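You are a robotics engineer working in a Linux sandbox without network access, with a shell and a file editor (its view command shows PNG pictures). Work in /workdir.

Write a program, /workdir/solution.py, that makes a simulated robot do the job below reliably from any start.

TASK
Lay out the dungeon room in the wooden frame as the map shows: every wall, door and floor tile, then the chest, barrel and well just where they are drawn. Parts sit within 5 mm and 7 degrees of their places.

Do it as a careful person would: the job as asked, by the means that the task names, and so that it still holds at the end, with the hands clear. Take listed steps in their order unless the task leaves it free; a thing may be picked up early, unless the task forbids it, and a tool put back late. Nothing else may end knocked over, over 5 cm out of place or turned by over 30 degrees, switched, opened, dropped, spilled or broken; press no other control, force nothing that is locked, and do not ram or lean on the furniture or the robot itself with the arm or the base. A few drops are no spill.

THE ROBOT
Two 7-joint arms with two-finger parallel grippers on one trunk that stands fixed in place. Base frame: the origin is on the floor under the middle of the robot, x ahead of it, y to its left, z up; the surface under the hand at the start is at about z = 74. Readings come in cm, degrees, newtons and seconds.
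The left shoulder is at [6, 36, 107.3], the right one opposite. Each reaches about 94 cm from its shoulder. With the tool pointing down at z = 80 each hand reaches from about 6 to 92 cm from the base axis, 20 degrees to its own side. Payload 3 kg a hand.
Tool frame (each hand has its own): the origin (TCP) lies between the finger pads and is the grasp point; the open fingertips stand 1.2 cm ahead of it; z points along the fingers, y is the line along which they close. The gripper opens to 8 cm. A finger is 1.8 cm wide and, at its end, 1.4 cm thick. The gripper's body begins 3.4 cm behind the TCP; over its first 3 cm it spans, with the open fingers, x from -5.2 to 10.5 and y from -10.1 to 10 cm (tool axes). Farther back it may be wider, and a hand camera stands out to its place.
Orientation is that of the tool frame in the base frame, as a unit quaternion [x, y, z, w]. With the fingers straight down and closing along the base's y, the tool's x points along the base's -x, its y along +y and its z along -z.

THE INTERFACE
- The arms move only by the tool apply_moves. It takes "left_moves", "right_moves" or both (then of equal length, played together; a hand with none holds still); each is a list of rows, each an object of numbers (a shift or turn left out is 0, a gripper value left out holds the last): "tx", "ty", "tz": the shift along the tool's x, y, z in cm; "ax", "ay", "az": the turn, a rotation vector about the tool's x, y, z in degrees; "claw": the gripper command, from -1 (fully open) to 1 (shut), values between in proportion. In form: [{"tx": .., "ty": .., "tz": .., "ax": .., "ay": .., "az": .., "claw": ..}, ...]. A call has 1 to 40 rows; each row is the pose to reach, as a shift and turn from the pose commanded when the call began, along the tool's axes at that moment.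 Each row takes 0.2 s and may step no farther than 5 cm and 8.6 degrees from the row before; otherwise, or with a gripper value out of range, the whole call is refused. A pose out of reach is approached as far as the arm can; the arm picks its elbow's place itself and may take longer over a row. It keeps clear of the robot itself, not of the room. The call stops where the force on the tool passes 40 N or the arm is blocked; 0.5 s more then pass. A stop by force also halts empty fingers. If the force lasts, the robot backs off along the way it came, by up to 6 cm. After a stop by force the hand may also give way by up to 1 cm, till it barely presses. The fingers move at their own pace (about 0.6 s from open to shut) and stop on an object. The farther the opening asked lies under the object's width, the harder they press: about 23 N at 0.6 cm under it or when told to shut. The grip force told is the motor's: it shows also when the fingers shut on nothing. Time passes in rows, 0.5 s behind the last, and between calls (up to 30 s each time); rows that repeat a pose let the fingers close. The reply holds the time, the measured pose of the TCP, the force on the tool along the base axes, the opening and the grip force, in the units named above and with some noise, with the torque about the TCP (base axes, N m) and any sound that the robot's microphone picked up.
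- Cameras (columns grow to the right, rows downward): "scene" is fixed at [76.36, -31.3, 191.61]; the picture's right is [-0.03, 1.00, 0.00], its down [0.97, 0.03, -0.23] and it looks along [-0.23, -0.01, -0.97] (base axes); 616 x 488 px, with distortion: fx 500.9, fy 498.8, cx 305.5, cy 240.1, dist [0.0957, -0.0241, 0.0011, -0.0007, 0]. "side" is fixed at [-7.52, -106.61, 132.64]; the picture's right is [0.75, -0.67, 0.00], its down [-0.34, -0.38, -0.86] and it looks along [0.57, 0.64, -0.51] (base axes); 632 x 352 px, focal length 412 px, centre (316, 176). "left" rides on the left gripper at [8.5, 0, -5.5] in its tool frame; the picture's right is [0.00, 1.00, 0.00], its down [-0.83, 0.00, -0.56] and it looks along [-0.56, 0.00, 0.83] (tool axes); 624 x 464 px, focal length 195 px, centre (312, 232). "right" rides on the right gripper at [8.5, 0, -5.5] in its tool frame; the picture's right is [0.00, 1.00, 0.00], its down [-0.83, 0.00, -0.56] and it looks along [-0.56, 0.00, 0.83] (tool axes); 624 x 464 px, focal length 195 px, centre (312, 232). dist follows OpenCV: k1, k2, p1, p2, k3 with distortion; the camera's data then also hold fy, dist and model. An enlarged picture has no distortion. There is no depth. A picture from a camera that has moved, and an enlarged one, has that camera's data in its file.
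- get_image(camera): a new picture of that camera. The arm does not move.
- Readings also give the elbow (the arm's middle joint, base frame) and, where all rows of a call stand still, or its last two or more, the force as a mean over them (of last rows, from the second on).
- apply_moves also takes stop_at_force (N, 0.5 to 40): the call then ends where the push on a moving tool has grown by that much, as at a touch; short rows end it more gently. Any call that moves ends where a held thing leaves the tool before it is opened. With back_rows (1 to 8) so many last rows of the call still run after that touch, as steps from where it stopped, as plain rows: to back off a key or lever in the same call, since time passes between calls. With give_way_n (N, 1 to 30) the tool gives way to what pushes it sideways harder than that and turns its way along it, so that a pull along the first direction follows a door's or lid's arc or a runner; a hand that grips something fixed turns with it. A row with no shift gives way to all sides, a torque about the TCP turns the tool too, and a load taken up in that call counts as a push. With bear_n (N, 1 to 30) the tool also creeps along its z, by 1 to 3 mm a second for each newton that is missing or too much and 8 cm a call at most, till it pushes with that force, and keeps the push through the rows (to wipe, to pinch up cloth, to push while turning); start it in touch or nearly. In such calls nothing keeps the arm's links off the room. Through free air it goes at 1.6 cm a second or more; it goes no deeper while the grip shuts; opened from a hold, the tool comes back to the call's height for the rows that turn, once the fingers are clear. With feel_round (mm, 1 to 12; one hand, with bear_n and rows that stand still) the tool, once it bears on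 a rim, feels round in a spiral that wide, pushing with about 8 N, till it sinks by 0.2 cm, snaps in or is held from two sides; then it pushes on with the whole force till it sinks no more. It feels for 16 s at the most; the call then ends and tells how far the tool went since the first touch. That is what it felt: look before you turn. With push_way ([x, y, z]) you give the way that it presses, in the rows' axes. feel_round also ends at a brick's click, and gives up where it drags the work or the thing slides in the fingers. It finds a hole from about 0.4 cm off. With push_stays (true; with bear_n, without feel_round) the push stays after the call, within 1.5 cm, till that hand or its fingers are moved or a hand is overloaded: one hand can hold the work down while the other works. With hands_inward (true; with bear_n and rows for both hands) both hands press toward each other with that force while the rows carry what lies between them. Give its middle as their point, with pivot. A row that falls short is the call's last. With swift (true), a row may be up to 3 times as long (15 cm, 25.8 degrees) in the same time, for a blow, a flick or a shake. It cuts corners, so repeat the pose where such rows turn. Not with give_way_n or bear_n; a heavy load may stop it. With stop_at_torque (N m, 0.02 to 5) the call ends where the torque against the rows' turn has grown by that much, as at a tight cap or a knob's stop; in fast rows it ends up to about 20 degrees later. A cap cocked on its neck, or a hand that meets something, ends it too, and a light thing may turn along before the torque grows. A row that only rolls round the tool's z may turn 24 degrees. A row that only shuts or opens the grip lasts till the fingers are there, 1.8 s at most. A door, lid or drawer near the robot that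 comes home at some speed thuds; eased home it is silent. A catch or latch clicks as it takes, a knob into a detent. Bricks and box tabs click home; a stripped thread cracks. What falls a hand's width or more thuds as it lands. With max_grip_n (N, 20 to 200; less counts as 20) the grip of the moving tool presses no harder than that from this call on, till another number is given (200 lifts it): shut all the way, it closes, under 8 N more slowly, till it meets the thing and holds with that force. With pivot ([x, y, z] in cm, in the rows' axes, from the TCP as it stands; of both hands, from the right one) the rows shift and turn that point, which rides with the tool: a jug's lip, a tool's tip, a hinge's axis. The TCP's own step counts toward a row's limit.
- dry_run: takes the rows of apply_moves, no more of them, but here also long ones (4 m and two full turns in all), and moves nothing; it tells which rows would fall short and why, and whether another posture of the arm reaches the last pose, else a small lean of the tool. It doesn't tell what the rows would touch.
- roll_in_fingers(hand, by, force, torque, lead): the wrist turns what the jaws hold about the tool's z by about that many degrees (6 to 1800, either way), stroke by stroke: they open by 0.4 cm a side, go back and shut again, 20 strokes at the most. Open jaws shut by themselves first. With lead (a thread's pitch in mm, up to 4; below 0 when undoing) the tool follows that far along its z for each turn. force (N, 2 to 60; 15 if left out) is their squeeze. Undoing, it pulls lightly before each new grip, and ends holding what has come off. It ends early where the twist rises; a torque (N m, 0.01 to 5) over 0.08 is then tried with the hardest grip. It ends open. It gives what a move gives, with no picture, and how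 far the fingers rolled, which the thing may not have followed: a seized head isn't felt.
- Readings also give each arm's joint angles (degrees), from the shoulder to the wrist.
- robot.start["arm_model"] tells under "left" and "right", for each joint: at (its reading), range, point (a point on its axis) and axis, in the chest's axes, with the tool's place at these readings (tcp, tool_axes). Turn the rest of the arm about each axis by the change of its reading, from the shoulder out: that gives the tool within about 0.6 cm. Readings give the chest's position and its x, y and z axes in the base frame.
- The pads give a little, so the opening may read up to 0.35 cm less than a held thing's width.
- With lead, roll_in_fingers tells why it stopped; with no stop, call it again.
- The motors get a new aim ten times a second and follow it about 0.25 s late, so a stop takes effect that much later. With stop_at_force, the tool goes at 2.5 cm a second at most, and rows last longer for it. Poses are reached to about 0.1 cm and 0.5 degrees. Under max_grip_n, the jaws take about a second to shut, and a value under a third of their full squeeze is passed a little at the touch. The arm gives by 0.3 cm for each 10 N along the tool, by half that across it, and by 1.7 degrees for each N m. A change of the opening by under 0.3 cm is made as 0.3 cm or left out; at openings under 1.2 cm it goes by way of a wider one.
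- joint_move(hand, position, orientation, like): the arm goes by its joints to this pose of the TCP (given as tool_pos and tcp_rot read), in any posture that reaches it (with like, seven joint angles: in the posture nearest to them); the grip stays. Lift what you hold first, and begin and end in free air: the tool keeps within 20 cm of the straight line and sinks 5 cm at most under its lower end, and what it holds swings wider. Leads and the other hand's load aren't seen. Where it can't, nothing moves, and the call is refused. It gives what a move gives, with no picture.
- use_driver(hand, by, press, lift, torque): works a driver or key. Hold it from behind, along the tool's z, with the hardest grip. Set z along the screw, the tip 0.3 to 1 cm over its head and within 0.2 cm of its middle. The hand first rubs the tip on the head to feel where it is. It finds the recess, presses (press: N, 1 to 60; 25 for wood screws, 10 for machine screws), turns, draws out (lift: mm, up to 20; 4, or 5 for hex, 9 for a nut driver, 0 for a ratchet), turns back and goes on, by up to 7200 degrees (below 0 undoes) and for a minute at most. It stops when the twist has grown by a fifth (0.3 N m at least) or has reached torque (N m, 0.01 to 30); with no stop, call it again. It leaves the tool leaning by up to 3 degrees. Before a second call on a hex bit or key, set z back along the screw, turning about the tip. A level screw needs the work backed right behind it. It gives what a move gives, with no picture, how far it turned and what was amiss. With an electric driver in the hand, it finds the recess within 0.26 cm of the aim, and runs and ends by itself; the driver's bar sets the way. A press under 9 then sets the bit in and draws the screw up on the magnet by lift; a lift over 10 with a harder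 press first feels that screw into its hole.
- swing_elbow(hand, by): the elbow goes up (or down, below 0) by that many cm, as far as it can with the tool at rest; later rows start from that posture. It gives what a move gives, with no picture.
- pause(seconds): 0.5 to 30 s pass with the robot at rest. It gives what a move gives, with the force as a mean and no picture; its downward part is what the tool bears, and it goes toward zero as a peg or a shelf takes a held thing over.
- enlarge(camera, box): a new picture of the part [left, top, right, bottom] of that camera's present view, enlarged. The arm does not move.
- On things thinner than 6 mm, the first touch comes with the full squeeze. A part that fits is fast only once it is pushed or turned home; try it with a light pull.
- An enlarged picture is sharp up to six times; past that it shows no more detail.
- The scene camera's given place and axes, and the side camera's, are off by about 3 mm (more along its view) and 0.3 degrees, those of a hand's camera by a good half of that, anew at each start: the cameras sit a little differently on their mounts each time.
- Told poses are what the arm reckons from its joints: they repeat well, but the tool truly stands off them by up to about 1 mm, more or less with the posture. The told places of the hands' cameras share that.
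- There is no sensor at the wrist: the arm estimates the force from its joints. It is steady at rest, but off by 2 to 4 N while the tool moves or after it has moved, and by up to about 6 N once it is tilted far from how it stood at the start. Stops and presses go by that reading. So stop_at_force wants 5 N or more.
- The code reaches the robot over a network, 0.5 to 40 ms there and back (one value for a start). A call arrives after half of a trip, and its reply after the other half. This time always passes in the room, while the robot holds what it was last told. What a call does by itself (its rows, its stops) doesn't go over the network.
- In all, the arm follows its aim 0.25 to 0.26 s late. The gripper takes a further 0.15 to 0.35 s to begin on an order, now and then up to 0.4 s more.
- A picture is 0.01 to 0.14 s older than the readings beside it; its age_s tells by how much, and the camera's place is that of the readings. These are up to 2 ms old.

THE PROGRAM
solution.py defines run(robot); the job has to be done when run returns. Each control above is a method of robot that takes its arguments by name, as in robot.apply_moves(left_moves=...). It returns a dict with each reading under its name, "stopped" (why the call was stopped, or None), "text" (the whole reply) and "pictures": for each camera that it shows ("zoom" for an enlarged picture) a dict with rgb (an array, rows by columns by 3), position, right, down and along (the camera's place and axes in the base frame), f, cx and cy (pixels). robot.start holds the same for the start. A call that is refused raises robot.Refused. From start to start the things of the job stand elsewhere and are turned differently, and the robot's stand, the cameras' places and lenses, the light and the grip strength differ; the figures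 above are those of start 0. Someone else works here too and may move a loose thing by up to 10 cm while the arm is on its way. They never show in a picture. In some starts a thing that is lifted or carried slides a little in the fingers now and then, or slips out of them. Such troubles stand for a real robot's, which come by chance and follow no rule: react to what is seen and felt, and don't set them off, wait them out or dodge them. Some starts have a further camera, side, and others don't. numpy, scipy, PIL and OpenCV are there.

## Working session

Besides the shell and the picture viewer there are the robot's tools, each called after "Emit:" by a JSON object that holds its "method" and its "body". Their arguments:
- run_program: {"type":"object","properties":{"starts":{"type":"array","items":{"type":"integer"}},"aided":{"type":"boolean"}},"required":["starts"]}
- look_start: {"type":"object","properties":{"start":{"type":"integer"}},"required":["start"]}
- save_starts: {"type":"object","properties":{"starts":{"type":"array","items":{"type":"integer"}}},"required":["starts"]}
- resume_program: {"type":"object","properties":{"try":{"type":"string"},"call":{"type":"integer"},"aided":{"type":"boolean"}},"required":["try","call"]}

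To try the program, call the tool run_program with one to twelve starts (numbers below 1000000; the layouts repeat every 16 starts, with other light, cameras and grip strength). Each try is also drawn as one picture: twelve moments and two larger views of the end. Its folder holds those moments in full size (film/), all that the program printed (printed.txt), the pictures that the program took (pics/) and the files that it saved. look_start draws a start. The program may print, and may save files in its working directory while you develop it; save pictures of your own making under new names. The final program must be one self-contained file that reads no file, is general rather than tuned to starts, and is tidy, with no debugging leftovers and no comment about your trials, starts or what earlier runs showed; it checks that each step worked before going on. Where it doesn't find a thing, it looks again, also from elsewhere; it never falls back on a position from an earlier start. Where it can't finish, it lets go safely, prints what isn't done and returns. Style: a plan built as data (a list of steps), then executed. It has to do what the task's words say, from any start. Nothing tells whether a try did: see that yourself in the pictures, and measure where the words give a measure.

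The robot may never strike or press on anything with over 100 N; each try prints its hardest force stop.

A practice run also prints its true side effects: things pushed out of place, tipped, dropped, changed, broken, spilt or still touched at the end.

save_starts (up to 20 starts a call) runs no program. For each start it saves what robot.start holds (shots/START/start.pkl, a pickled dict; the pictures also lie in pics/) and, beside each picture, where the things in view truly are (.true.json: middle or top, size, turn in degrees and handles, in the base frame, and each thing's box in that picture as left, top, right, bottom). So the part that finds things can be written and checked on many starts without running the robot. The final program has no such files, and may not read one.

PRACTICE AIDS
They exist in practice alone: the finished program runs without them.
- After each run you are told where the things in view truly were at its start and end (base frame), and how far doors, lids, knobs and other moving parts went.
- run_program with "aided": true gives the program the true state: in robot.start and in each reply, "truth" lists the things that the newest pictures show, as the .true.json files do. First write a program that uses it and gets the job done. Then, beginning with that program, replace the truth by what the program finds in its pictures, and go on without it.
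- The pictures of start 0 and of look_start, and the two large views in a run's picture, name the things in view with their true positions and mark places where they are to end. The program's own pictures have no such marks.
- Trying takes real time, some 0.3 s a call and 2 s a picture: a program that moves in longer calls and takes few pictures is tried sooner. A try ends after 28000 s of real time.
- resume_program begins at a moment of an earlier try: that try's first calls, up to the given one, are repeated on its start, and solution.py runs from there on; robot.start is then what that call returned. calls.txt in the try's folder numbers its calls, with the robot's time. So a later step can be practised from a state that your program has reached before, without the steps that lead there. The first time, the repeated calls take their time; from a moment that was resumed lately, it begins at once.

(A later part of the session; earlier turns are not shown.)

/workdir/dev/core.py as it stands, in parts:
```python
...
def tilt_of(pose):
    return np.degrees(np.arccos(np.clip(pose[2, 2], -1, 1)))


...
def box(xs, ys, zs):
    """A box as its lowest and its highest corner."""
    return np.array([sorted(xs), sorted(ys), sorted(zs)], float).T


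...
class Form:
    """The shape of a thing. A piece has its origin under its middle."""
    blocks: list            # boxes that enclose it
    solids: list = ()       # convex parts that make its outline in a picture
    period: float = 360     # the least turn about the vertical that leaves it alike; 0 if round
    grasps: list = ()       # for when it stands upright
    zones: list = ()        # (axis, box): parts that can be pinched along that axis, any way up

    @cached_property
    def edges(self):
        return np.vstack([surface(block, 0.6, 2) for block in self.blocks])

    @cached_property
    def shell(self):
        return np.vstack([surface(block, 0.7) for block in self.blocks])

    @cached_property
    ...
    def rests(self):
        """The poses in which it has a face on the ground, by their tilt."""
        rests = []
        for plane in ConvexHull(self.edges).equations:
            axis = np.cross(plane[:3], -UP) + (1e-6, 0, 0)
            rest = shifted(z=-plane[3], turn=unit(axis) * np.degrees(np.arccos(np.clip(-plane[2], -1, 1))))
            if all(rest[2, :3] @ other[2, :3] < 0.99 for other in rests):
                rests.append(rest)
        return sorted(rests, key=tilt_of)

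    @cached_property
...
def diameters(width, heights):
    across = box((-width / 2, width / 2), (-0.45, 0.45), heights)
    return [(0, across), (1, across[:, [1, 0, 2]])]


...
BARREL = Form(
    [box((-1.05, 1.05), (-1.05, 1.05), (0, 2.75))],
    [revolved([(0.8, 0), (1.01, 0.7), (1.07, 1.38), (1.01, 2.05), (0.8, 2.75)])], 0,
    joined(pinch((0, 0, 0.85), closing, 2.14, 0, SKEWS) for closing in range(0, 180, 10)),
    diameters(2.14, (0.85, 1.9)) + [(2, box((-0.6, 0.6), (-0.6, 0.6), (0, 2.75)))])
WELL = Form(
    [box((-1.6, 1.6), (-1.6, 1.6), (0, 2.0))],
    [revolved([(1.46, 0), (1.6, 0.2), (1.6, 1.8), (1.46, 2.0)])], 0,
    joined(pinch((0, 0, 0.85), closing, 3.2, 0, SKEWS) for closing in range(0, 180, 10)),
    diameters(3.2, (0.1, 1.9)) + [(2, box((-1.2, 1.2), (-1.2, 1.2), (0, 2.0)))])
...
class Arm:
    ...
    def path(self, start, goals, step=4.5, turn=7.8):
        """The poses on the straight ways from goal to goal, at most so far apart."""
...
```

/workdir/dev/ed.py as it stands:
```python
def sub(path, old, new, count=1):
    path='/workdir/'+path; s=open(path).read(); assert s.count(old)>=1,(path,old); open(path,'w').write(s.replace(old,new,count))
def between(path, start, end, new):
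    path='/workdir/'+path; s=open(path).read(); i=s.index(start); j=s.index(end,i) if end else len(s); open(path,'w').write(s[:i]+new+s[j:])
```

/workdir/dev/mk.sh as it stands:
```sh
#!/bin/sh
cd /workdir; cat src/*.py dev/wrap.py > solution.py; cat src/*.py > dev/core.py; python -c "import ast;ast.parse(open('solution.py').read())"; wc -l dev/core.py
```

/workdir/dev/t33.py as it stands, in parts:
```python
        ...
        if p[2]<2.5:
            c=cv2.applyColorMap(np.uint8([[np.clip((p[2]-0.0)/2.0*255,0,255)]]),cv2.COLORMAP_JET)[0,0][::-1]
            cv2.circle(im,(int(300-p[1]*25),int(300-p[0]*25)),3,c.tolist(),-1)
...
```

```bash
cd /workdir; python - <<'E'
import sys; sys.path.insert(0,'dev')
from ed import *
sub('dev/t33.py',"c=cv2.applyColorMap(np.uint8([[np.clip((p[2]-0.0)/2.0*255,0,255)]]),cv2.COLORMAP_JET)[0,0][::-1]","c=LUT[int(np.clip(p[2]/2*255,0,255))]")
sub('dev/t33.py',"ims=[]","ims=[]; LUT=cv2.applyColorMap(np.arange(256,dtype=np.uint8)[:,None],cv2.COLORMAP_JET)[:,0,::-1]")
E
time timeout 200 python -u dev/t33.py 015 3
```

```text
[12, 16, 20] 17990
   flagstone    [ 2.5  2.7 -0. ] 305 [0.87 1.   1.23 1.59 2.3 ] 0.0
   grate        [ 2.4 -2.3  0. ] 780 [0.97 1.23 1.43 1.67 1.89] 0.0
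   flagstone    [-2.5  2.6  0. ] 193 [0.81 0.9  1.01 1.17 1.32] 0.0
   flagstone    [-2.5 -2.4  0. ] 249 [0.72 0.88 1.03 1.24 2.32] 0.0
   wall         [ 7.6 -2.5 -0. ] 294 [0.82 0.91 1.04 1.19 1.28] 0.0
   wall         [7.7 2.5 0. ] 292 [0.76 0.87 1.   1.1  1.2 ] 0.0
   door         [ 2.5 -7.6 -0. ] 380 [0.67 0.79 0.95 1.13 1.24] 0.004
   wall         [-2.4 -7.6  0. ] 376 [0.66 0.76 0.91 1.09 1.22] 0.0
   wall         [ 2.5  7.7 -0. ] 312 [0.77 0.89 0.99 1.12 1.25] 0.0
   wall         [-2.6  7.6 -0. ] 329 [0.69 0.84 0.96 1.13 1.31] 0.0
   wall         [-7.6 -2.5 -0. ] 313 [0.7  0.83 0.94 1.09 1.19] 0.0
   door         [-7.5  2.6 -0. ] 325 [0.66 0.81 0.94 1.1  1.24] 0.0
   corner       [ 7.8 -7.6  0. ] 323 [0.73 0.84 0.99 1.18 1.29] 0.0
   door corner  [ 7.6  7.7 -0. ] 244 [0.77 0.88 0.95 1.04 1.16] 0.0
   corner       [-7.7 -7.6 -0. ] 329 [0.66 0.73 0.89 1.06 1.19] 0.0
   corner       [-7.6  7.6 -0. ] 200 [0.81 0.91 0.98 1.13 1.25] 0.0
[79, 83, 87] 16929
   flagstone    [ 2.5  2.7 -0. ] 282 [0.75 0.91 1.13 2.   2.34] 0.0
   grate        [ 2.4 -2.3  0. ] 696 [1.02 1.18 1.46 1.66 1.81] 0.0
   flagstone    [-2.5  2.6  0. ] 242 [0.84 0.92 1.08 1.23 1.4 ] 0.0
   flagstone    [-2.5 -2.4  0. ] 184 [0.75 0.85 1.   1.41 2.4 ] 0.0
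   wall         [ 7.6 -2.5 -0. ] 366 [0.7  0.81 0.92 1.01 1.11] 0.0
   wall         [7.7 2.5 0. ] 354 [0.72 0.81 0.93 1.   1.08] 0.0
   door         [ 2.5 -7.6 -0. ] 415 [0.64 0.78 0.95 1.13 1.22] 0.002
   wall         [-2.4 -7.6  0. ] 434 [0.59 0.76 0.95 1.13 1.2 ] 0.0
   wall         [ 2.5  7.7 -0. ] 363 [0.78 0.86 0.94 1.08 1.23] 0.0
   wall         [-2.6  7.6 -0. ] 277 [0.77 0.9  1.03 1.22 1.39] 0.0
   wall         [-7.6 -2.5 -0. ] 332 [0.68 0.75 0.87 1.02 1.18] 0.0
   door         [-7.5  2.6 -0. ] 284 [0.58 0.73 0.9  0.99 1.1 ] 0.0
   corner       [ 7.8 -7.6  0. ] 314 [0.62 0.76 0.91 1.01 1.17] 0.0
   door corner  [ 7.6  7.7 -0. ] 295 [0.78 0.84 0.95 1.03 1.16] 0.0
   corner       [-7.7 -7.6 -0. ] 369 [0.65 0.78 0.91 1.09 1.19] 0.0
   corner       [-7.6  7.6 -0. ] 217 [0.78 0.88 1.   1.15 1.31] 0.0
[107, 111, 115] 17004
   flagstone    [ 2.5  2.7 -0. ] 322 [0.74 0.93 1.37 2.24 2.38] 0.0
   grate        [ 2.4 -2.3  0. ] 738 [0.86 1.03 1.22 1.49 1.68] 0.0
   flagstone    [-2.5  2.6  0. ] 205 [0.63 0.73 0.86 0.96 1.09] 0.0
   flagstone    [-2.5 -2.4  0. ] 322 [0.62 0.73 0.94 2.3  2.44] 0.0
   wall         [ 7.6 -2.5 -0. ] 335 [0.56 0.64 0.75 0.86 0.98] 0.0
   wall         [7.7 2.5 0. ] 301 [0.53 0.63 0.74 0.84 0.92] 0.0
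   door         [ 2.5 -7.6 -0. ] 360 [0.62 0.72 0.87 0.98 1.1 ] 0.0
   wall         [-2.4 -7.6  0. ] 347 [0.61 0.72 0.86 0.95 1.05] 0.0
   wall         [ 2.5  7.7 -0. ] 277 [0.54 0.66 0.84 0.93 1.03] 0.0
   wall         [-2.6  7.6 -0. ] 309 [0.51 0.69 0.86 0.96 1.06] 0.0
   wall         [-7.6 -2.5 -0. ] 290 [0.63 0.7  0.84 0.94 0.99] 0.0
   door         [-7.5  2.6 -0. ] 268 [0.6  0.7  0.84 0.96 1.05] 0.0
   corner       [ 7.8 -7.6  0. ] 281 [0.54 0.64 0.75 0.93 1.03] 0.0
   door corner  [ 7.6  7.7 -0. ] 256 [0.56 0.66 0.76 0.88 0.95] 0.001
   corner       [-7.7 -7.6 -0. ] 295 [0.6  0.69 0.8  0.93 1.  ] 0.0
   corner       [-7.6  7.6 -0. ] 194 [0.61 0.74 0.87 0.95 1.04] 0.0
real	0m16.192s
user	0m14.945s
sys	0m5.279s
```

View /workdir/dev/o.png

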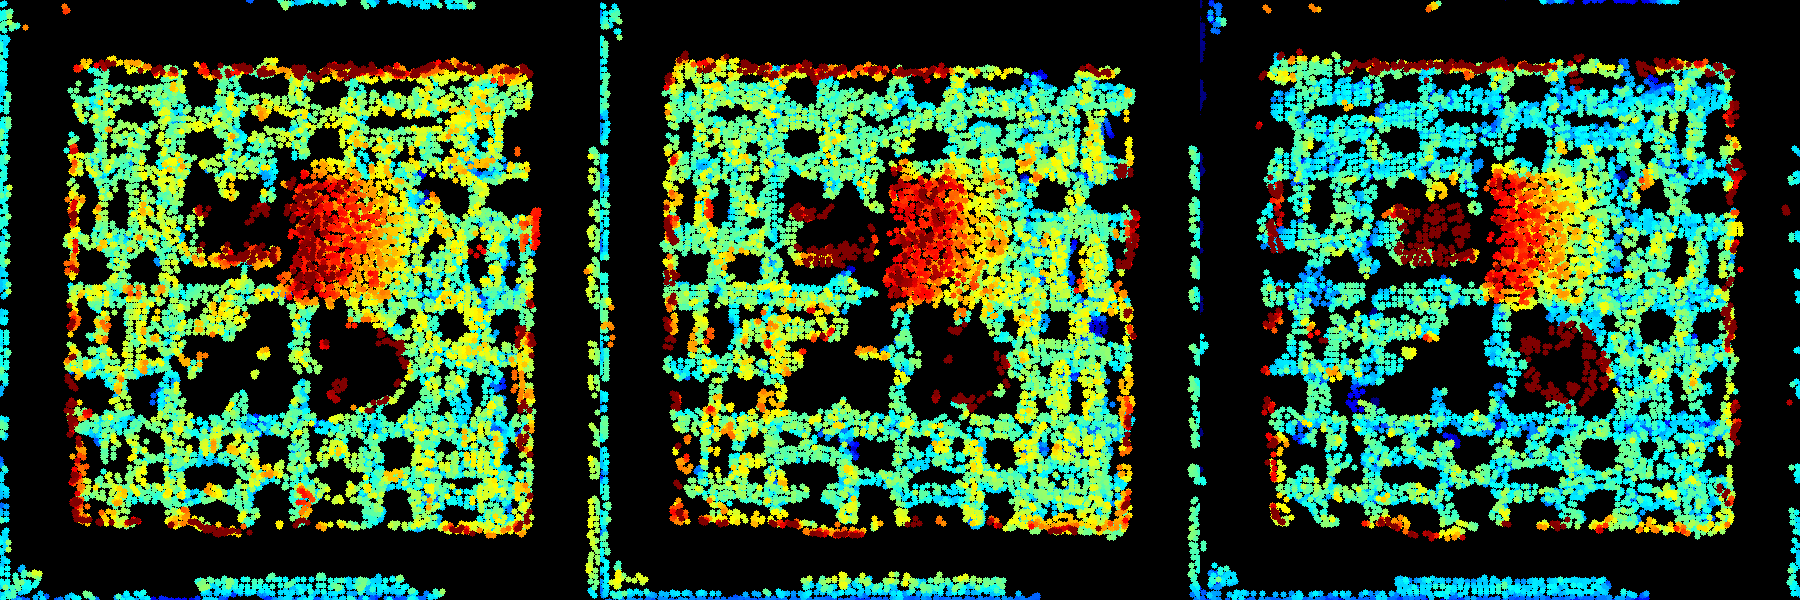

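```bash
cd /workdir; python - <<'E'
import sys; sys.path.insert(0,'dev')
from ed import *
sub('src/b_models.py',"""    zones: list = ()        # (axis, box): parts that can be pinched along that axis, any way up
""","""    zones: list = ()        # (axis, box): parts that can be pinched along that axis, any way up
    has_top: bool = True    # whether its two ends differ
""")
sub('src/b_models.py',"""        return sorted(rests, key=tilt_of)
""","""        return sorted((rest for rest in rests if self.has_top or tilt_of(rest) < 100), key=tilt_of)
""")
sub('src/b_models.py',"""    diameters(2.14, (0.85, 1.9)) + [(2, box((-0.6, 0.6), (-0.6, 0.6), (0, 2.75)))])""","""    diameters(2.14, (0.85, 1.9)) + [(2, box((-0.6, 0.6), (-0.6, 0.6), (0, 2.75)))], has_top=False)""")
E
dev/mk.sh; python -c "
import sys; sys.path.insert(0,'dev')
from core import *
print([round(tilt_of(r)) for r in BARREL.rests],[round(tilt_of(r)) for r in WELL.rests])"; rm -f runs/*/pics/*zoom*
```

```text
2491 dev/core.py
[0, 90, 90, 90, 90] [0, 90, 90, 90, 90, 180]
```

Emit:
{"method": "run_program", "body": {"starts": [1,3,4,5,7,8,9,10,11,15]}}

```text
start 1: the program ran to its end; ended at 726 s after 402 calls; force stops 0; side effects: none; picture: runs/016_start1/film.png
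truly, at the start (base frame, cm): flagstone tile middle [46.6, -6.3, 74.4], turned -153.0 degrees; iron grate tile middle [61.6, -61.0, 74.4], turned -155.0 degrees; flagstone tile middle [65.4, -2.5, 74.4], turned -115.0 degrees; flagstone tile middle [51.3, -55.4, 74.4], turned 145.0 degrees; straight wall tile middle [40.8, -27.4, 76.9], turned 59.0 degrees; double door corner tile middle [52.6, -81.2, 76.9], turned -170.0 degrees; blind corner tile middle [57.7, -16.1, 76.9], turned 86.0 degrees; straight wall tile middle [65.6, -77.9, 76.9], turned 146.0 degrees; straight wall tile middle [41.4, -16.5, 76.9], turned 167.0 degrees; door wall tile middle [41.4, -70.4, 76.9], turned -157.0 degrees; straight wall tile middle [70.4, -18.6, 76.9], turned -163.0 degrees; straight wall tile middle [45.1, -38.3, 76.9], turned 83.0 degrees; straight wall tile middle [77.2, 3.4, 76.9], turned -66.0 degrees; blind corner tile middle [74.8, -83.3, 76.9], turned -36.0 degrees; door wall tile middle [37.2, -5.5, 76.9], turned 143.0 degrees; blind corner tile middle [76.6, -70.2, 76.9], turned -118.0 degrees
truly, at the end (base frame, cm): flagstone tile middle [63.7, -39.6, 75.3], turned 180.0 degrees; iron grate tile middle [68.8, -39.7, 75.3], turned -180.0 degrees; flagstone tile middle [63.7, -34.5, 75.3], turned -90.0 degrees; flagstone tile middle [68.8, -34.6, 75.3], turned 180.0 degrees; straight wall tile middle [68.8, -29.4, 77.8], turned 0.0 degrees; double door corner tile middle [73.9, -29.5, 77.8], turned -90.0 degrees; blind corner tile middle [73.9, -44.7, 77.8], turned -180.0 degrees; straight wall tile middle [63.8, -44.7, 77.8], turned -180.0 degrees; straight wall tile middle [63.7, -29.3, 77.8], turned 0.0 degrees; door wall tile middle [68.8, -44.8, 77.8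], turned -180.0 degrees; straight wall tile middle [73.9, -39.7, 77.8], turned -90.0 degrees; straight wall tile middle [73.9, -34.6, 77.8], turned -90.0 degrees; straight wall tile middle [58.6, -39.6, 77.8], turned 90.0 degrees; blind corner tile middle [58.5, -29.4, 77.8], turned -1.0 degrees; door wall tile middle [58.6, -34.6, 77.8], turned 90.0 degrees; blind corner tile middle [58.5, -44.7, 77.8], turned 90.0 degrees
the corner at (7.6, -7.6): the corner does not go down
The room is laid out.

start 3: the program ran to its end; ended at 788 s after 465 calls; force stops 0; side effects: none; picture: runs/016_start3/film.png
truly, at the start (base frame, cm): flagstone tile middle [76.7, -5.3, 74.4], turned -90.0 degrees; iron grate tile middle [61.6, -72.0, 74.4], turned -114.0 degrees; flagstone tile middle [39.9, 2.3, 74.4], turned -132.0 degrees; flagstone tile middle [45.3, -37.0, 74.4], turned 26.0 degrees; straight wall tile middle [68.2, 2.5, 76.9], turned -140.0 degrees; double door corner tile middle [84.3, -72.1, 76.9], turned 2.0 degrees; blind corner tile middle [57.9, -9.7, 76.9], turned -95.0 degrees; straight wall tile middle [46.7, -51.5, 76.9], turned -142.0 degrees; straight wall tile middle [53.7, 10.3, 76.9], turned -90.0 degrees; door wall tile middle [62.2, -53.0, 76.9], turned 37.0 degrees; straight wall tile middle [49.7, -6.1, 76.9], turned -90.0 degrees; straight wall tile middle [72.3, -56.8, 76.9], turned 4.0 degrees; straight wall tile middle [43.2, -16.4, 76.9], turned -100.0 degrees; blind corner tile middle [47.1, -73.9, 76.9], turned -59.0 degrees; door wall tile middle [73.7, -16.1, 76.9], turned 36.0 degrees; blind corner tile middle [53.1, -62.0, 76.9], turned -50.0 degrees
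truly, at the end (base frame, cm): flagstone tile middle [58.7, -34.7, 75.3], turned -90.0 degrees; iron grate tile middle [63.8, -34.7, 75.3], turned -89.0 degrees; flagstone tile middle [58.8, -29.6, 75.3], turned -89.0 degrees; flagstone tile middle [63.8, -29.5, 75.3], turned 0.0 degrees; straight wall tile middle [58.8, -24.5, 77.8], turned 0.0 degrees; double door corner tile middle [69.0, -24.3, 77.8], turned -91.0 degrees; blind corner tile middle [53.4, -39.7, 77.8], turned 90.0 degrees; straight wall tile middle [68.9, -34.7, 77.8], turned -90.0 degrees; straight wall tile middle [53.5, -34.6, 77.8], turned 90.0 degrees; door wall tile middle [63.8, -39.8, 77.8], turned -180.0 degrees; straight wall tile middle [58.7, -39.8, 77.8], turned -180.0 degrees; straight wall tile middle [63.8, -24.4, 77.8], turned 0.0 degrees; straight wall tile middle [68.9, -29.6, 77.8], turned -90.0 degrees; blind corner tile middle [53.6, -24.3, 77.8], turned 0.0 degrees; door wall tile middle [53.5, -29.5, 77.8], turned 90.0 degrees; blind corner tile middle [68.9, -39.8, 77.8], turned -180.0 degrees
the well at (-2.6, -2.6): the well has shifted too far in the fingers
the well at (-2.6, -2.6): the well has shifted too far in the fingers
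the well at (-2.6, -2.6): the well has shifted too far in the fingers
the well at (-2.6, -2.6): the well has shifted too far in the fingers
the well at (-2.6, -2.6): the well has shifted too far in the fingers
the well at (-2.6, -2.6): the well has shifted too far in the fingers
The room is laid out.

start 4: the program ran to its end; ended at 914 s after 540 calls; force stops 0; side effects: none; picture: runs/016_start4/film.png
truly, at the start (base frame, cm): flagstone tile middle [40.0, -41.5, 74.4], turned 19.0 degrees; iron grate tile middle [49.2, -60.0, 74.4], turned 164.0 degrees; flagstone tile middle [68.4, -14.6, 74.4], turned -152.0 degrees; flagstone tile middle [34.9, -65.0, 74.4], turned -41.0 degrees; straight wall tile middle [42.5, -25.9, 76.9], turned -39.0 degrees; double door corner tile middle [61.8, -53.9, 76.9], turned -13.0 degrees; blind corner tile middle [71.1, 7.5, 76.9], turned 167.0 degrees; straight wall tile middle [70.8, -61.4, 76.9], turned 176.0 degrees; straight wall tile middle [78.8, -6.3, 76.9], turned -3.0 degrees; door wall tile middle [59.3, -84.2, 76.9], turned -101.0 degrees; straight wall tile middle [37.8, -11.0, 76.9], turned -48.0 degrees; straight wall tile middle [80.8, -74.2, 76.9], turned 59.0 degrees; straight wall tile middle [60.3, -5.7, 76.9], turned 22.0 degrees; blind corner tile middle [41.0, -50.5, 76.9], turned -61.0 degrees; door wall tile middle [52.3, 8.7, 76.9], turned -63.0 degrees; blind corner tile middle [68.5, -70.2, 76.9], turned 43.0 degrees
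truly, at the end (base frame, cm): flagstone tile middle [58.7, -34.6, 75.3], turned 90.0 degrees; iron grate tile middle [63.8, -39.6, 75.3], turned -180.0 degrees; flagstone tile middle [63.8, -34.5, 75.3], turned 180.0 degrees; flagstone tile middle [58.7, -39.7, 75.3], turned 0.0 degrees; straight wall tile middle [68.9, -34.6, 77.8], turned -90.0 degrees; double door corner tile middle [69.0, -29.4, 77.8], turned -90.0 degrees; blind corner tile middle [53.6, -29.4, 77.8], turned 1.0 degrees; straight wall tile middle [68.9, -39.6, 77.8], turned -90.0 degrees; straight wall tile middle [58.7, -29.5, 77.8], turned 0.0 degrees; door wall tile middle [63.8, -44.8, 77.8], turned -180.0 degrees; straight wall tile middle [58.7, -44.8, 77.8], turned -180.0 degrees; straight wall tile middle [53.6, -39.6, 77.8], turned 90.0 degrees; straight wall tile middle [63.8, -29.5, 77.8], turned 0.0 degrees; blind corner tile middle [53.6, -44.7, 77.8], turned 90.0 degrees; door wall tile middle [53.5, -34.6, 77.8], turned 90.0 degrees; blind corner tile middle [68.9, -44.7, 77.8], turned -180.0 degrees
the flagstone at (-2.5, 2.5): the flagstone slipped out of the fingers
the flagstone at (-2.5, 2.5): the flagstone slipped out of the fingers
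the wall at (-2.5, 7.6): something by the wall has moved
the corner at (7.6, -7.6): the corner does not go down
the well at (-2.6, -2.6): the well has shifted too far in the fingers
the well at (-2.6, -2.6): the well has shifted too far in the fingers
The room is laid out.

start 5: the program ran to its end; ended at 659 s after 362 calls; force stops 0; side effects: none; picture: runs/016_start5/film.png
truly, at the start (base frame, cm): flagstone tile middle [48.4, -31.0, 74.4], turned -3.0 degrees; iron grate tile middle [57.1, -57.0, 74.4], turned -20.0 degrees; flagstone tile middle [77.0, -17.1, 74.4], turned -151.0 degrees; flagstone tile middle [70.1, -54.7, 74.4], turned 64.0 degrees; straight wall tile middle [46.0, -41.0, 76.9], turned -49.0 degrees; double door corner tile middle [81.6, -72.6, 76.9], turned 12.0 degrees; blind corner tile middle [65.1, -18.6, 76.9], turned 46.0 degrees; straight wall tile middle [66.9, -77.0, 76.9], turned -171.0 degrees; straight wall tile middle [39.6, -9.7, 76.9], turned 177.0 degrees; door wall tile middle [45.0, -52.9, 76.9], turned -180.0 degrees; straight wall tile middle [69.6, 4.4, 76.9], turned -172.0 degrees; straight wall tile middle [68.8, -68.5, 76.9], turned -37.0 degrees; straight wall tile middle [61.4, 10.0, 76.9], turned -87.0 degrees; blind corner tile middle [79.2, -58.1, 76.9], turned -14.0 degrees; door wall tile middle [85.7, -0.1, 76.9], turned 146.0 degrees; blind corner tile middle [57.0, -80.9, 76.9], turned -137.0 degrees
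truly, at the end (base frame, cm): flagstone tile middle [68.9, -34.6, 75.3], turned 0.0 degrees; iron grate tile middle [68.8, -39.7, 75.3], turned -90.0 degrees; flagstone tile middle [63.7, -39.7, 75.3], turned -90.0 degrees; flagstone tile middle [63.8, -34.6, 75.3], turned 90.0 degrees; straight wall tile middle [73.9, -39.6, 77.8], turned -89.0 degrees; double door corner tile middle [73.9, -29.5, 77.8], turned -90.0 degrees; blind corner tile middle [58.5, -44.7, 77.8], turned 90.0 degrees; straight wall tile middle [63.7, -44.8, 77.8], turned -179.0 degrees; straight wall tile middle [63.8, -29.4, 77.8], turned 0.0 degrees; door wall tile middle [68.8, -44.7, 77.8], turned -179.0 degrees; straight wall tile middle [68.8, -29.5, 77.8], turned 0.0 degrees; straight wall tile middle [74.0, -34.6, 77.8], turned -89.0 degrees; straight wall tile middle [58.6, -39.6, 77.8], turned 90.0 degrees; blind corner tile middle [73.9, -44.7, 77.8], turned -179.0 degrees; door wall tile middle [58.5, -34.5, 77.8], turned 90.0 degrees; blind corner tile middle [58.7, -29.4, 77.8], turned 0.0 degrees
The room is laid out.

start 7: the program ran to its end; ended at 1634 s after 996 calls; force stops 0; side effects: none; picture: runs/016_start7/film.png
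truly, at the start (base frame, cm): flagstone tile middle [38.5, -24.5, 74.4], turned 80.0 degrees; iron grate tile middle [43.9, -41.3, 74.4], turned 178.0 degrees; flagstone tile middle [52.5, -4.0, 74.4], turned 154.0 degrees; flagstone tile middle [32.5, -66.8, 74.4], turned 27.0 degrees; straight wall tile middle [59.4, -17.6, 76.9], turned 144.0 degrees; double door corner tile middle [38.8, -32.7, 76.9], turned 3.0 degrees; blind corner tile middle [62.5, -4.2, 76.9], turned 22.0 degrees; straight wall tile middle [52.3, -73.2, 76.9], turned 151.0 degrees; straight wall tile middle [70.5, -15.0, 76.9], turned -4.0 degrees; door wall tile middle [71.4, -54.5, 76.9], turned -114.0 degrees; straight wall tile middle [83.8, -8.0, 76.9], turned 151.0 degrees; straight wall tile middle [43.8, -59.8, 76.9], turned -152.0 degrees; straight wall tile middle [49.1, 6.8, 76.9], turned 17.0 degrees; blind corner tile middle [66.9, -65.3, 76.9], turned -135.0 degrees; door wall tile middle [74.8, 5.3, 76.9], turned -89.0 degrees; blind corner tile middle [57.3, -61.8, 76.9], turned -58.0 degrees
truly, at the end (base frame, cm): flagstone tile middle [58.7, -39.7, 75.3], turned 90.0 degrees; iron grate tile middle [63.8, -39.7, 75.3], turned -180.0 degrees; flagstone tile middle [63.8, -34.6, 75.3], turned 180.0 degrees; flagstone tile middle [58.7, -34.6, 75.3], turned 0.0 degrees; straight wall tile middle [68.9, -34.6, 77.8], turned -91.0 degrees; double door corner tile middle [68.9, -29.4, 77.8], turned -90.0 degrees; blind corner tile middle [53.7, -29.3, 77.8], turned 0.0 degrees; straight wall tile middle [58.7, -29.5, 77.8], turned 0.0 degrees; straight wall tile middle [68.9, -39.7, 77.8], turned -90.0 degrees; door wall tile middle [63.9, -44.8, 77.8], turned 180.0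 degrees; straight wall tile middle [53.5, -39.5, 77.8], turned 90.0 degrees; straight wall tile middle [58.8, -44.8, 77.8], turned 180.0 degrees; straight wall tile middle [63.8, -29.5, 77.8], turned 0.0 degrees; blind corner tile middle [53.6, -44.6, 77.8], turned 90.0 degrees; door wall tile middle [53.5, -34.4, 77.8], turned 90.0 degrees; blind corner tile middle [69.0, -44.8, 77.8], turned 180.0 degrees
the flagstone at (2.5, 2.5): the flagstone is not gripped as planned
the flagstone at (2.5, 2.5): the flagstone is not gripped as planned
the flagstone at (2.5, 2.5): the flagstone is not gripped as planned
the flagstone at (2.5, 2.5): the flagstone is not gripped as planned
the flagstone at (2.5, 2.5): the flagstone is not gripped as planned
the flagstone at (2.5, 2.5): the flagstone is not gripped as planned
the flagstone at (2.5, 2.5): the flagstone is not gripped as planned
the flagstone at (-2.5, -2.5): the flagstone is not gripped as planned
the flagstone at (-2.5, -2.5): the flagstone is not gripped as planned
the flagstone at (-2.5, -2.5): the flagstone is not gripped as planned
the flagstone at (-2.5, -2.5): the flagstone is not gripped as planned
the flagstone at (-2.5, -2.5): the flagstone is not gripped as planned
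the flagstone at (-2.5, -2.5): the flagstone is not gripped as planned
the flagstone at (-2.5, -2.5): the flagstone is not gripped as planned
the wall at (-7.6, -2.5): something by the wall has moved
the corner at (7.6, -7.6): the corner does not go down
the corner at (-7.6, -7.6): the corner does not go down
The room is laid out.

start 8: the program ran to its end; ended at 838 s after 487 calls; force stops 0; side effects: none; picture: runs/016_start8/film.png
truly, at the start (base frame, cm): flagstone tile middle [56.0, 2.7, 74.4], turned 61.0 degrees; iron grate tile middle [47.7, -77.5, 74.4], turned -27.0 degrees; flagstone tile middle [43.5, 4.8, 74.4], turned 62.0 degrees; flagstone tile middle [43.5, -63.2, 74.4], turned -113.0 degrees; straight wall tile middle [61.7, -16.6, 76.9], turned 113.0 degrees; double door corner tile middle [56.5, -54.0, 76.9], turned 92.0 degrees; blind corner tile middle [63.0, 12.1, 76.9], turned -148.0 degrees; straight wall tile middle [68.5, -72.9, 76.9], turned -178.0 degrees; straight wall tile middle [37.1, -30.7, 76.9], turned -85.0 degrees; door wall tile middle [64.4, -87.3, 76.9], turned -90.0 degrees; straight wall tile middle [42.2, -16.1, 76.9], turned 176.0 degrees; straight wall tile middle [68.7, -53.3, 76.9], turned 163.0 degrees; straight wall tile middle [75.3, -5.9, 76.9], turned -166.0 degrees; blind corner tile middle [88.5, -66.0, 76.9], turned -166.0 degrees; door wall tile middle [52.6, -5.4, 76.9], turned 82.0 degrees; blind corner tile middle [58.8, -67.7, 76.9], turned 69.0 degrees
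truly, at the end (base frame, cm): flagstone tile middle [58.6, -34.4, 75.3], turned 0.0 degrees; iron grate tile middle [63.9, -39.7, 75.3], turned 0.0 degrees; flagstone tile middle [58.8, -39.6, 75.3], turned 0.0 degrees; flagstone tile middle [63.9, -34.6, 75.3], turned -90.0 degrees; straight wall tile middle [69.0, -34.5, 77.8], turned -90.0 degrees; double door corner tile middle [69.0, -29.4, 77.8], turned -90.0 degrees; blind corner tile middle [53.6, -44.7, 77.8], turned 90.0 degrees; straight wall tile middle [58.7, -44.7, 77.8], turned 180.0 degrees; straight wall tile middle [58.9, -29.3, 77.8], turned 0.0 degrees; door wall tile middle [53.5, -34.5, 77.8], turned 90.0 degrees; straight wall tile middle [63.9, -29.4, 77.8], turned 0.0 degrees; straight wall tile middle [69.0, -39.6, 77.8], turned -90.0 degrees; straight wall tile middle [53.7, -39.6, 77.8], turned 90.0 degrees; blind corner tile middle [53.7, -29.3, 77.8], turned 0.0 degrees; door wall tile middle [63.8, -44.8, 77.8], turned 180.0 degrees; blind corner tile middle [68.9, -44.7, 77.8], turned -180.0 degrees
the flagstone at (2.5, 2.5): the flagstone slipped out of the fingers
the grate at (2.5, -2.5): the grate slipped out of the fingers
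the door at (-7.6, 2.5): the door slipped out of the fingers
the well at (-2.6, -2.5): the well has shifted too far in the fingers
The room is laid out.

start 9: the program ran to its end; ended at 714 s after 386 calls; force stops 0; side effects: none; picture: runs/016_start9/film.png
truly, at the start (base frame, cm): flagstone tile middle [33.8, -13.7, 74.4], turned 143.0 degrees; iron grate tile middle [47.7, -52.1, 74.4], turned -110.0 degrees; flagstone tile middle [70.9, 8.6, 74.4], turned -160.0 degrees; flagstone tile middle [50.0, -68.7, 74.4], turned -87.0 degrees; straight wall tile middle [80.8, 2.1, 76.9], turned 20.0 degrees; double door corner tile middle [38.5, -74.1, 76.9], turned -79.0 degrees; blind corner tile middle [68.8, -13.8, 76.9], turned -92.0 degrees; straight wall tile middle [77.6, -70.3, 76.9], turned -153.0 degrees; straight wall tile middle [51.8, -17.8, 76.9], turned -72.0 degrees; door wall tile middle [32.8, -50.4, 76.9], turned 112.0 degrees; straight wall tile middle [44.9, -27.2, 76.9], turned 85.0 degrees; straight wall tile middle [59.0, -56.0, 76.9], turned -139.0 degrees; straight wall tile middle [50.5, 5.3, 76.9], turned -162.0 degrees; blind corner tile middle [67.7, -56.2, 76.9], turned 8.0 degrees; door wall tile middle [29.2, -2.7, 76.9], turned -71.0 degrees; blind corner tile middle [65.8, -82.8, 76.9], turned -101.0 degrees
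truly, at the end (base frame, cm): flagstone tile middle [58.8, -34.6, 75.3], turned -179.0 degrees; iron grate tile middle [63.8, -39.7, 75.3], turned -90.0 degrees; flagstone tile middle [58.7, -39.7, 75.3], turned -90.0 degrees; flagstone tile middle [63.9, -34.5, 75.3], turned -89.0 degrees; straight wall tile middle [53.6, -39.6, 77.8], turned 90.0 degrees; double door corner tile middle [68.9, -29.3, 77.8], turned -90.0 degrees; blind corner tile middle [53.6, -44.7, 77.8], turned 90.0 degrees; straight wall tile middle [58.7, -29.5, 77.8], turned 1.0 degrees; straight wall tile middle [69.0, -34.5, 77.8], turned -90.0 degrees; door wall tile middle [53.6, -34.5, 77.8], turned 90.0 degrees; straight wall tile middle [58.7, -44.8, 77.8], turned -180.0 degrees; straight wall tile middle [68.9, -39.6, 77.8], turned -90.0 degrees; straight wall tile middle [63.8, -29.4, 77.8], turned 1.0 degrees; blind corner tile middle [68.9, -44.7, 77.8], turned -180.0 degrees; door wall tile middle [63.7, -44.8, 77.8], turned -180.0 degrees; blind corner tile middle [53.6, -29.4, 77.8], turned 0.0 degrees
the corner at (-7.6, 7.6): the corner is not where it was seen
the corner at (-7.6, 7.6): there is no free way for the hand
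The room is laid out.

start 10: the program ran to its end; ended at 1337 s after 801 calls; force stops 0; side effects: none; picture: runs/016_start10/film.png
truly, at the start (base frame, cm): flagstone tile middle [45.3, -5.8, 74.4], turned -98.0 degrees; iron grate tile middle [39.9, -23.9, 74.4], turned -8.0 degrees; flagstone tile middle [30.7, -31.6, 74.4], turned 16.0 degrees; flagstone tile middle [45.4, -70.8, 74.4], turned 50.0 degrees; straight wall tile middle [36.4, -10.2, 76.9], turned -167.0 degrees; double door corner tile middle [38.5, -55.8, 76.9], turned -107.0 degrees; blind corner tile middle [55.1, -16.5, 76.9], turned -107.0 degrees; straight wall tile middle [58.1, -63.7, 76.9], turned -146.0 degrees; straight wall tile middle [74.9, -7.8, 76.9], turned 175.0 degrees; door wall tile middle [48.7, -57.5, 76.9], turned -130.0 degrees; straight wall tile middle [64.7, -21.0, 76.9], turned -15.0 degrees; straight wall tile middle [67.5, -54.0, 76.9], turned -82.0 degrees; straight wall tile middle [59.2, -6.0, 76.9], turned 115.0 degrees; blind corner tile middle [64.0, -83.9, 76.9], turned 76.0 degrees; door wall tile middle [42.3, 6.3, 76.9], turned 176.0 degrees; blind corner tile middle [59.1, -73.4, 76.9], turned -132.0 degrees
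truly, at the end (base frame, cm): flagstone tile middle [58.7, -34.5, 75.3], turned -90.0 degrees; iron grate tile middle [63.8, -39.6, 75.3], turned 0.0 degrees; flagstone tile middle [58.6, -39.7, 75.3], turned -90.0 degrees; flagstone tile middle [63.8, -34.5, 75.3], turned 90.0 degrees; straight wall tile middle [53.5, -39.7, 77.8], turned 90.0 degrees; double door corner tile middle [69.0, -29.4, 77.8], turned -90.0 degrees; blind corner tile middle [53.5, -44.8, 77.8], turned 90.0 degrees; straight wall tile middle [58.6, -44.8, 77.8], turned -180.0 degrees; straight wall tile middle [58.8, -29.4, 77.8], turned 0.0 degrees; door wall tile middle [63.7, -44.7, 77.8], turned 180.0 degrees; straight wall tile middle [69.0, -34.6, 77.8], turned -90.0 degrees; straight wall tile middle [68.9, -39.7, 77.8], turned -90.0 degrees; straight wall tile middle [63.9, -29.4, 77.8], turned 0.0 degrees; blind corner tile middle [53.7, -29.4, 77.8], turned 0.0 degrees; door wall tile middle [53.6, -34.6, 77.8], turned 90.0 degrees; blind corner tile middle [68.8, -44.8, 77.8], turned -180.0 degrees
the grate at (2.5, -2.5): the grate was not between the fingers
keeping the well in reach: something by the well has moved
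keeping the well in reach: the well could not be taken where it lay
keeping the well in reach: the well could not be taken where it lay
the corner at (7.6, -7.6): the corner does not go down
the door corner at (7.6, 7.6): the door corner does not go down
the door corner at (7.6, 7.6): the hand fell short
the corner at (-7.6, 7.6): the corner does not go down
the well at (-2.6, -2.6): the well has shifted too far in the fingers
the well at (-2.6, -2.6): the well has shifted too far in the fingers
the well at (-2.6, -2.6): the well has shifted too far in the fingers
the well at (-2.6, -2.6): the well has shifted too far in the fingers
the well at (-2.6, -2.6): the well has shifted too far in the fingers
The room is laid out.

start 11: the program ran to its end; ended at 896 s after 519 calls; force stops 0; side effects: none; picture: runs/016_start11/film.png
truly, at the start (base frame, cm): flagstone tile middle [52.8, -20.4, 74.4], turned 84.0 degrees; iron grate tile middle [45.2, -70.6, 74.4], turned -105.0 degrees; flagstone tile middle [42.5, -34.7, 74.4], turned -174.0 degrees; flagstone tile middle [63.3, -81.7, 74.4], turned -12.0 degrees; straight wall tile middle [57.6, -8.6, 76.9], turned -125.0 degrees; double door corner tile middle [38.1, -44.2, 76.9], turned -14.0 degrees; blind corner tile middle [41.3, -4.0, 76.9], turned -153.0 degrees; straight wall tile middle [49.1, -61.5, 76.9], turned -101.0 degrees; straight wall tile middle [44.1, -21.8, 76.9], turned 164.0 degrees; door wall tile middle [60.5, -61.0, 76.9], turned 22.0 degrees; straight wall tile middle [73.6, -17.4, 76.9], turned 11.0 degrees; straight wall tile middle [59.1, -52.9, 76.9], turned 109.0 degrees; straight wall tile middle [82.5, -7.1, 76.9], turned 82.0 degrees; blind corner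 tile middle [72.7, -63.7, 76.9], turned -33.0 degrees; door wall tile middle [63.1, -0.5, 76.9], turned -79.0 degrees; blind corner tile middle [71.9, -75.2, 76.9], turned 123.0 degrees
truly, at the end (base frame, cm): flagstone tile middle [63.8, -34.6, 75.3], turned 90.0 degrees; iron grate tile middle [63.8, -39.6, 75.3], turned -90.0 degrees; flagstone tile middle [58.7, -34.6, 75.3], turned -180.0 degrees; flagstone tile middle [58.7, -39.7, 75.3], turned 0.0 degrees; straight wall tile middle [68.9, -34.6, 77.8], turned -90.0 degrees; double door corner tile middle [68.9, -29.4, 77.8], turned -90.0 degrees; blind corner tile middle [53.6, -29.5, 77.8], turned 0.0 degrees; straight wall tile middle [58.7, -44.8, 77.8], turned -180.0 degrees; straight wall tile middle [63.8, -29.5, 77.8], turned 0.0 degrees; door wall tile middle [63.8, -44.7, 77.8], turned -180.0 degrees; straight wall tile middle [68.9, -39.7, 77.8], turned -90.0 degrees; straight wall tile middle [58.7, -29.5, 77.8], turned 0.0 degrees; straight wall tile middle [53.6, -39.7, 77.8], turned 90.0 degrees; blind corner tile middle [68.9, -44.8, 77.8], turned -180.0 degrees; door wall tile middle [53.6, -34.6, 77.8], turned 90.0 degrees; blind corner tile middle [53.6, -44.8, 77.8], turned 90.0 degrees
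the flagstone at (2.5, 2.5): the flagstone slipped out of the fingers
the flagstone at (-2.5, 2.5): the flagstone slipped out of the fingers
the wall at (7.6, -2.5): the wall is not where it was seen
the barrel at (-2.6, 2.6): the barrel is not gripped as planned
The room is laid out.

start 15: the program ran to its end; ended at 675 s after 405 calls; force stops 0; side effects: none; picture: runs/016_start15/film.png
truly, at the start (base frame, cm): flagstone tile middle [45.2, -24.0, 74.4], turned 84.0 degrees; iron grate tile middle [62.2, -53.6, 74.4], turned 55.0 degrees; flagstone tile middle [53.7, 5.3, 74.4], turned -95.0 degrees; flagstone tile middle [78.5, -62.7, 74.4], turned 19.0 degrees; straight wall tile middle [59.3, -15.9, 76.9], turned -7.0 degrees; double door corner tile middle [68.7, -62.3, 76.9], turned -151.0 degrees; blind corner tile middle [32.8, -21.0, 76.9], turned -56.0 degrees; straight wall tile middle [34.8, -80.5, 76.9], turned -123.0 degrees; straight wall tile middle [75.0, -4.2, 76.9], turned -8.0 degrees; door wall tile middle [55.3, -76.3, 76.9], turned -65.0 degrees; straight wall tile middle [68.2, -13.9, 76.9], turned -103.0 degrees; straight wall tile middle [72.3, -53.3, 76.9], turned -47.0 degrees; straight wall tile middle [64.1, -2.2, 76.9], turned 60.0 degrees; blind corner tile middle [53.4, -59.7, 76.9], turned -165.0 degrees; door wall tile middle [37.8, -12.4, 76.9], turned 70.0 degrees; blind corner tile middle [65.0, -81.9, 76.9], turned -88.0 degrees
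truly, at the end (base frame, cm): flagstone tile middle [63.8, -34.2, 75.3], turned 90.0 degrees; iron grate tile middle [63.8, -39.6, 75.3], turned 0.0 degrees; flagstone tile middle [58.7, -34.5, 75.3], turned -90.0 degrees; flagstone tile middle [58.7, -39.6, 75.3], turned 90.0 degrees; straight wall tile middle [53.8, -13.3, 76.9], turned 0.0 degrees; double door corner tile middle [68.7, -62.3, 76.9], turned -151.0 degrees; blind corner tile middle [32.8, -21.0, 76.9], turned -56.0 degrees; straight wall tile middle [34.8, -80.5, 76.9], turned -123.0 degrees; straight wall tile middle [75.0, -4.2, 76.9], turned -8.0 degrees; door wall tile middle [55.3, -76.3, 76.9], turned -65.0 degrees; straight wall tile middle [68.2, -13.9, 76.9], turned -103.0 degrees; straight wall tile middle [37.6, -45.2, 76.9], turned -60.0 degrees; straight wall tile middle [64.1, -2.2, 76.9], turned 60.0 degrees; blind corner tile middle [53.4, -59.7, 76.9], turned -165.0 degrees; door wall tile middle [37.8, -12.4, 76.9], turned 70.0 degrees; blind corner tile middle [65.0, -81.9, 76.9], turned -88.0 degrees
the flagstone at (-2.5, 2.5): something by the flagstone has moved
keeping the barrel in reach: the barrel could not be taken where it lay
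keeping the barrel in reach: the barrel could not be taken where it lay
keeping the barrel in reach: the barrel could not be taken where it lay
keeping the barrel in reach: the barrel could not be taken where it lay
keeping the barrel in reach: the barrel could not be taken where it lay
keeping the barrel in reach: the barrel could not be taken where it lay
keeping the barrel in reach: the barrel could not be taken where it lay
keeping the barrel in reach: the barrel could not be taken where it lay
keeping the barrel in reach: the barrel could not be taken where it lay
keeping the barrel in reach: the barrel could not be taken where it lay
Stopped: keeping the barrel in reach failed too often. Not done: keeping the barrel in reach; keeping the well in reach; the wall at (7.6, -2.5); the wall at (7.6, 2.5); the door at (2.5, -7.6); the wall at (-2.5, -7.6); the wall at (2.5, 7.6); the wall at (-2.5, 7.6); the wall at (-7.6, -2.5); the door at (-7.6, 2.5); the corner at (7.6, -7.6); the door corner at (7.6, 7.6); the corner at (-7.6, -7.6); the corner at (-7.6, 7.6); the chest at (2.6, 2.6); the barrel at (-2.6, 2.6); the well at (-2.6, -2.6); the last check
```

```bash
cd /workdir; rm -f runs/*/pics/*zoom*; du -sh runs; grep "real time" runs/016*/log.txt; grep -v -E "skin|grip|fit " runs/016_start15/log.txt | cut -c1-250 | sed -n 14,60p
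```

```text
1.7G	runs
runs/016_start1/log.txt:[726 p155] real time 1414
runs/016_start10/log.txt:[1337 p302] real time 2305
runs/016_start11/log.txt:[896 p192] real time 1701
runs/016_start15/log.txt:[675 p183] real time 1260
runs/016_start3/log.txt:[788 p162] real time 1507
runs/016_start4/log.txt:[914 p208] real time 1679
runs/016_start5/log.txt:[659 p133] real time 1294
runs/016_start7/log.txt:[1634 p389] real time 2659
runs/016_start8/log.txt:[838 p180] real time 1526
runs/016_start9/log.txt:[714 p149] real time 1411
[206 p37] STEP #4 recovering j [42. 33. -1.] off [ 0.01  0.03 -0.03]
[231 p49]   through [('wall', np.float64(0.591))]
[231 p49]  REVISE 3s at [ 53.5 -10.9  75.1] [38, 42, 46] ['wall(59.2,-15.9,74.1 y-7 t0)->(53.8,-13.3,74.1 y-0 t0)'] lost []
[231 p49] STEP #5 the flagstone at (-2.5, 2.5) j [16. 15. 10.] off [-0.01 -0.12  0.  ]
[231 p49]  MOVE flagstone (53.7,5.3,74.1 y-4 t0) hand [-0. -0. -4.] -> (58.6,-34.5,75.0 y0 t0) [ 0. -0.  0.] w5.08 c0.0 s0,0 way0.6 
[259 p53]   seat True [-0.    0.03 -0.01  0.08 -0.14  0.12] [0.5, -0.5, 3.3]
[262 p54] STEP #6 the flagstone at (-2.5, -2.5) j [ 20.  22. -18.] off [ 0.01  0.01 -0.01]
[262 p54]  MOVE wall (72.2,-53.3,74.1 y-46 t0) hand [ -0.  -0. -46.] -> (37.7,-45.1,74.1 y-60 t0) [ -0.  -0. -60.] w1.06 c0.0 s0,0 way0.0 ASIDE
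[281 p55]   STOP stopped in row 10 (right hand): the force on the tool changed by as much as was asked; the commanded pose now  [ 39.4  -44.13  79.21] [1.2, -1.9, -0.4] 1.07
[283 p56] STEP #7 the flagstone at (-2.5, -2.5) j [ 31.   0. -45.] off [ 0.05 -0.02 -0.03]
[283 p56]  MOVE flagstone (78.4,-62.7,74.1 y20 t0) hand [ 0. -0. 20.] -> (58.6,-41.8,75.0 y90 t0) [ 0.  0. 90.] w5.08 c1.9 s0,0 way0.6 
[304 p60]   seat True [-0.02  0.    0.01  0.17 -0.09 -0.25] [-0.2, -1.1, 4.7]
[307 p61] STEP #8 pushing the flagstone at (-2.5, -2.5) home j [-5. 21. -3.] off [-0.04 -0.02 -0.02]
[317 p63] STEP #9 keeping the chest in reach j [-4. 26. -3.] off [-0.03 -0.02  0.02]
[317 p63] STEP #10 keeping the barrel in reach j [-4. 26. -3.] off [-0.03 -0.02  0.02]
[317 p63]   DRAG barrel None
[317 p63] TROUBLE the barrel could not be taken where it lay [ 88.35 -62.59  75.45]
[317 p63] STEP #11 recovering j [-4. 26. -3.] off [-0.03 -0.02  0.02]
[353 p75]   through []
[353 p75]   colour barrel 0.87 (88.4,-62.7,74.1 y39 t0)
[353 p75]  REVISE 2s at [ 88.3 -62.6  75.5] [64, 68, 72] ['barrel(88.4,-62.6,74.1 y-5 t0)->(88.4,-62.7,74.1 y39 t0)'] lost []
[353 p75] STEP #12 keeping the barrel in reach j [  4.  40. -24.] off [ 0.02 -0.07 -0.03]
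[353 p75]   DRAG barrel None
[353 p75] TROUBLE the barrel could not be taken where it lay [ 88.3  -62.68  75.45]
[353 p75] STEP #13 recovering j [  4.  40. -24.] off [ 0.02 -0.07 -0.03]
[388 p87]   through []
[388 p87]   colour barrel 0.87 (88.4,-62.7,74.1 y5 t0)
[388 p87]  REVISE 2s at [ 88.3 -62.7  75.5] [76, 80, 84] ['barrel(88.4,-62.7,74.1 y39 t0)->(88.4,-62.7,74.1 y5 t0)'] lost []
[388 p87] STEP #14 keeping the barrel in reach j [-30.  40.  14.] off [-0.04 -0.05 -0.01]
[388 p87]   DRAG barrel None
[388 p87] TROUBLE the barrel could not be taken where it lay [ 88.32 -62.65  75.45]
[388 p87] STEP #15 recovering j [-30.  40.  14.] off [-0.04 -0.05 -0.01]
[423 p99]   through []
[423 p99]   colour barrel 0.86 (88.4,-62.7,74.1 y43 t0)
[423 p99]  REVISE 3s at [ 88.3 -62.7  75.5] [88, 92, 96] ['barrel(88.4,-62.7,74.1 y5 t0)->(88.4,-62.7,74.1 y43 t0)'] lost []
[423 p99] STEP #16 keeping the barrel in reach j [  3.  40. -23.] off [ 0.05 -0.07  0.03]
[423 p99]   DRAG barrel None
[423 p99] TROUBLE the barrel could not be taken where it lay [ 88.3  -62.67  75.45]
[423 p99] STEP #17 recovering j [  3.  40. -23.] off [ 0.05 -0.07  0.03]
[458 p111]   through []
[458 p111]   colour barrel 0.87 (88.4,-62.7,74.1 y4 t0)
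[458 p111]  REVISE 2s at [ 88.3 -62.7  75.5] [100, 104, 108] ['barrel(88.4,-62.7,74.1 y43 t0)->(88.4,-62.7,74.1 y4 t0)'] lost []
[458 p111] STEP #18 keeping the barrel in reach j [-30.  40.  14.] off [-0.07 -0.08  0.01]
[458 p111]   DRAG barrel None
[458 p111] TROUBLE the barrel could not be taken where it lay [ 88.34 -62.65  75.45]
[458 p111] STEP #19 recovering j [-30.  40.  14.] off [-0.07 -0.08  0.01]
[493 p123]   through []
```

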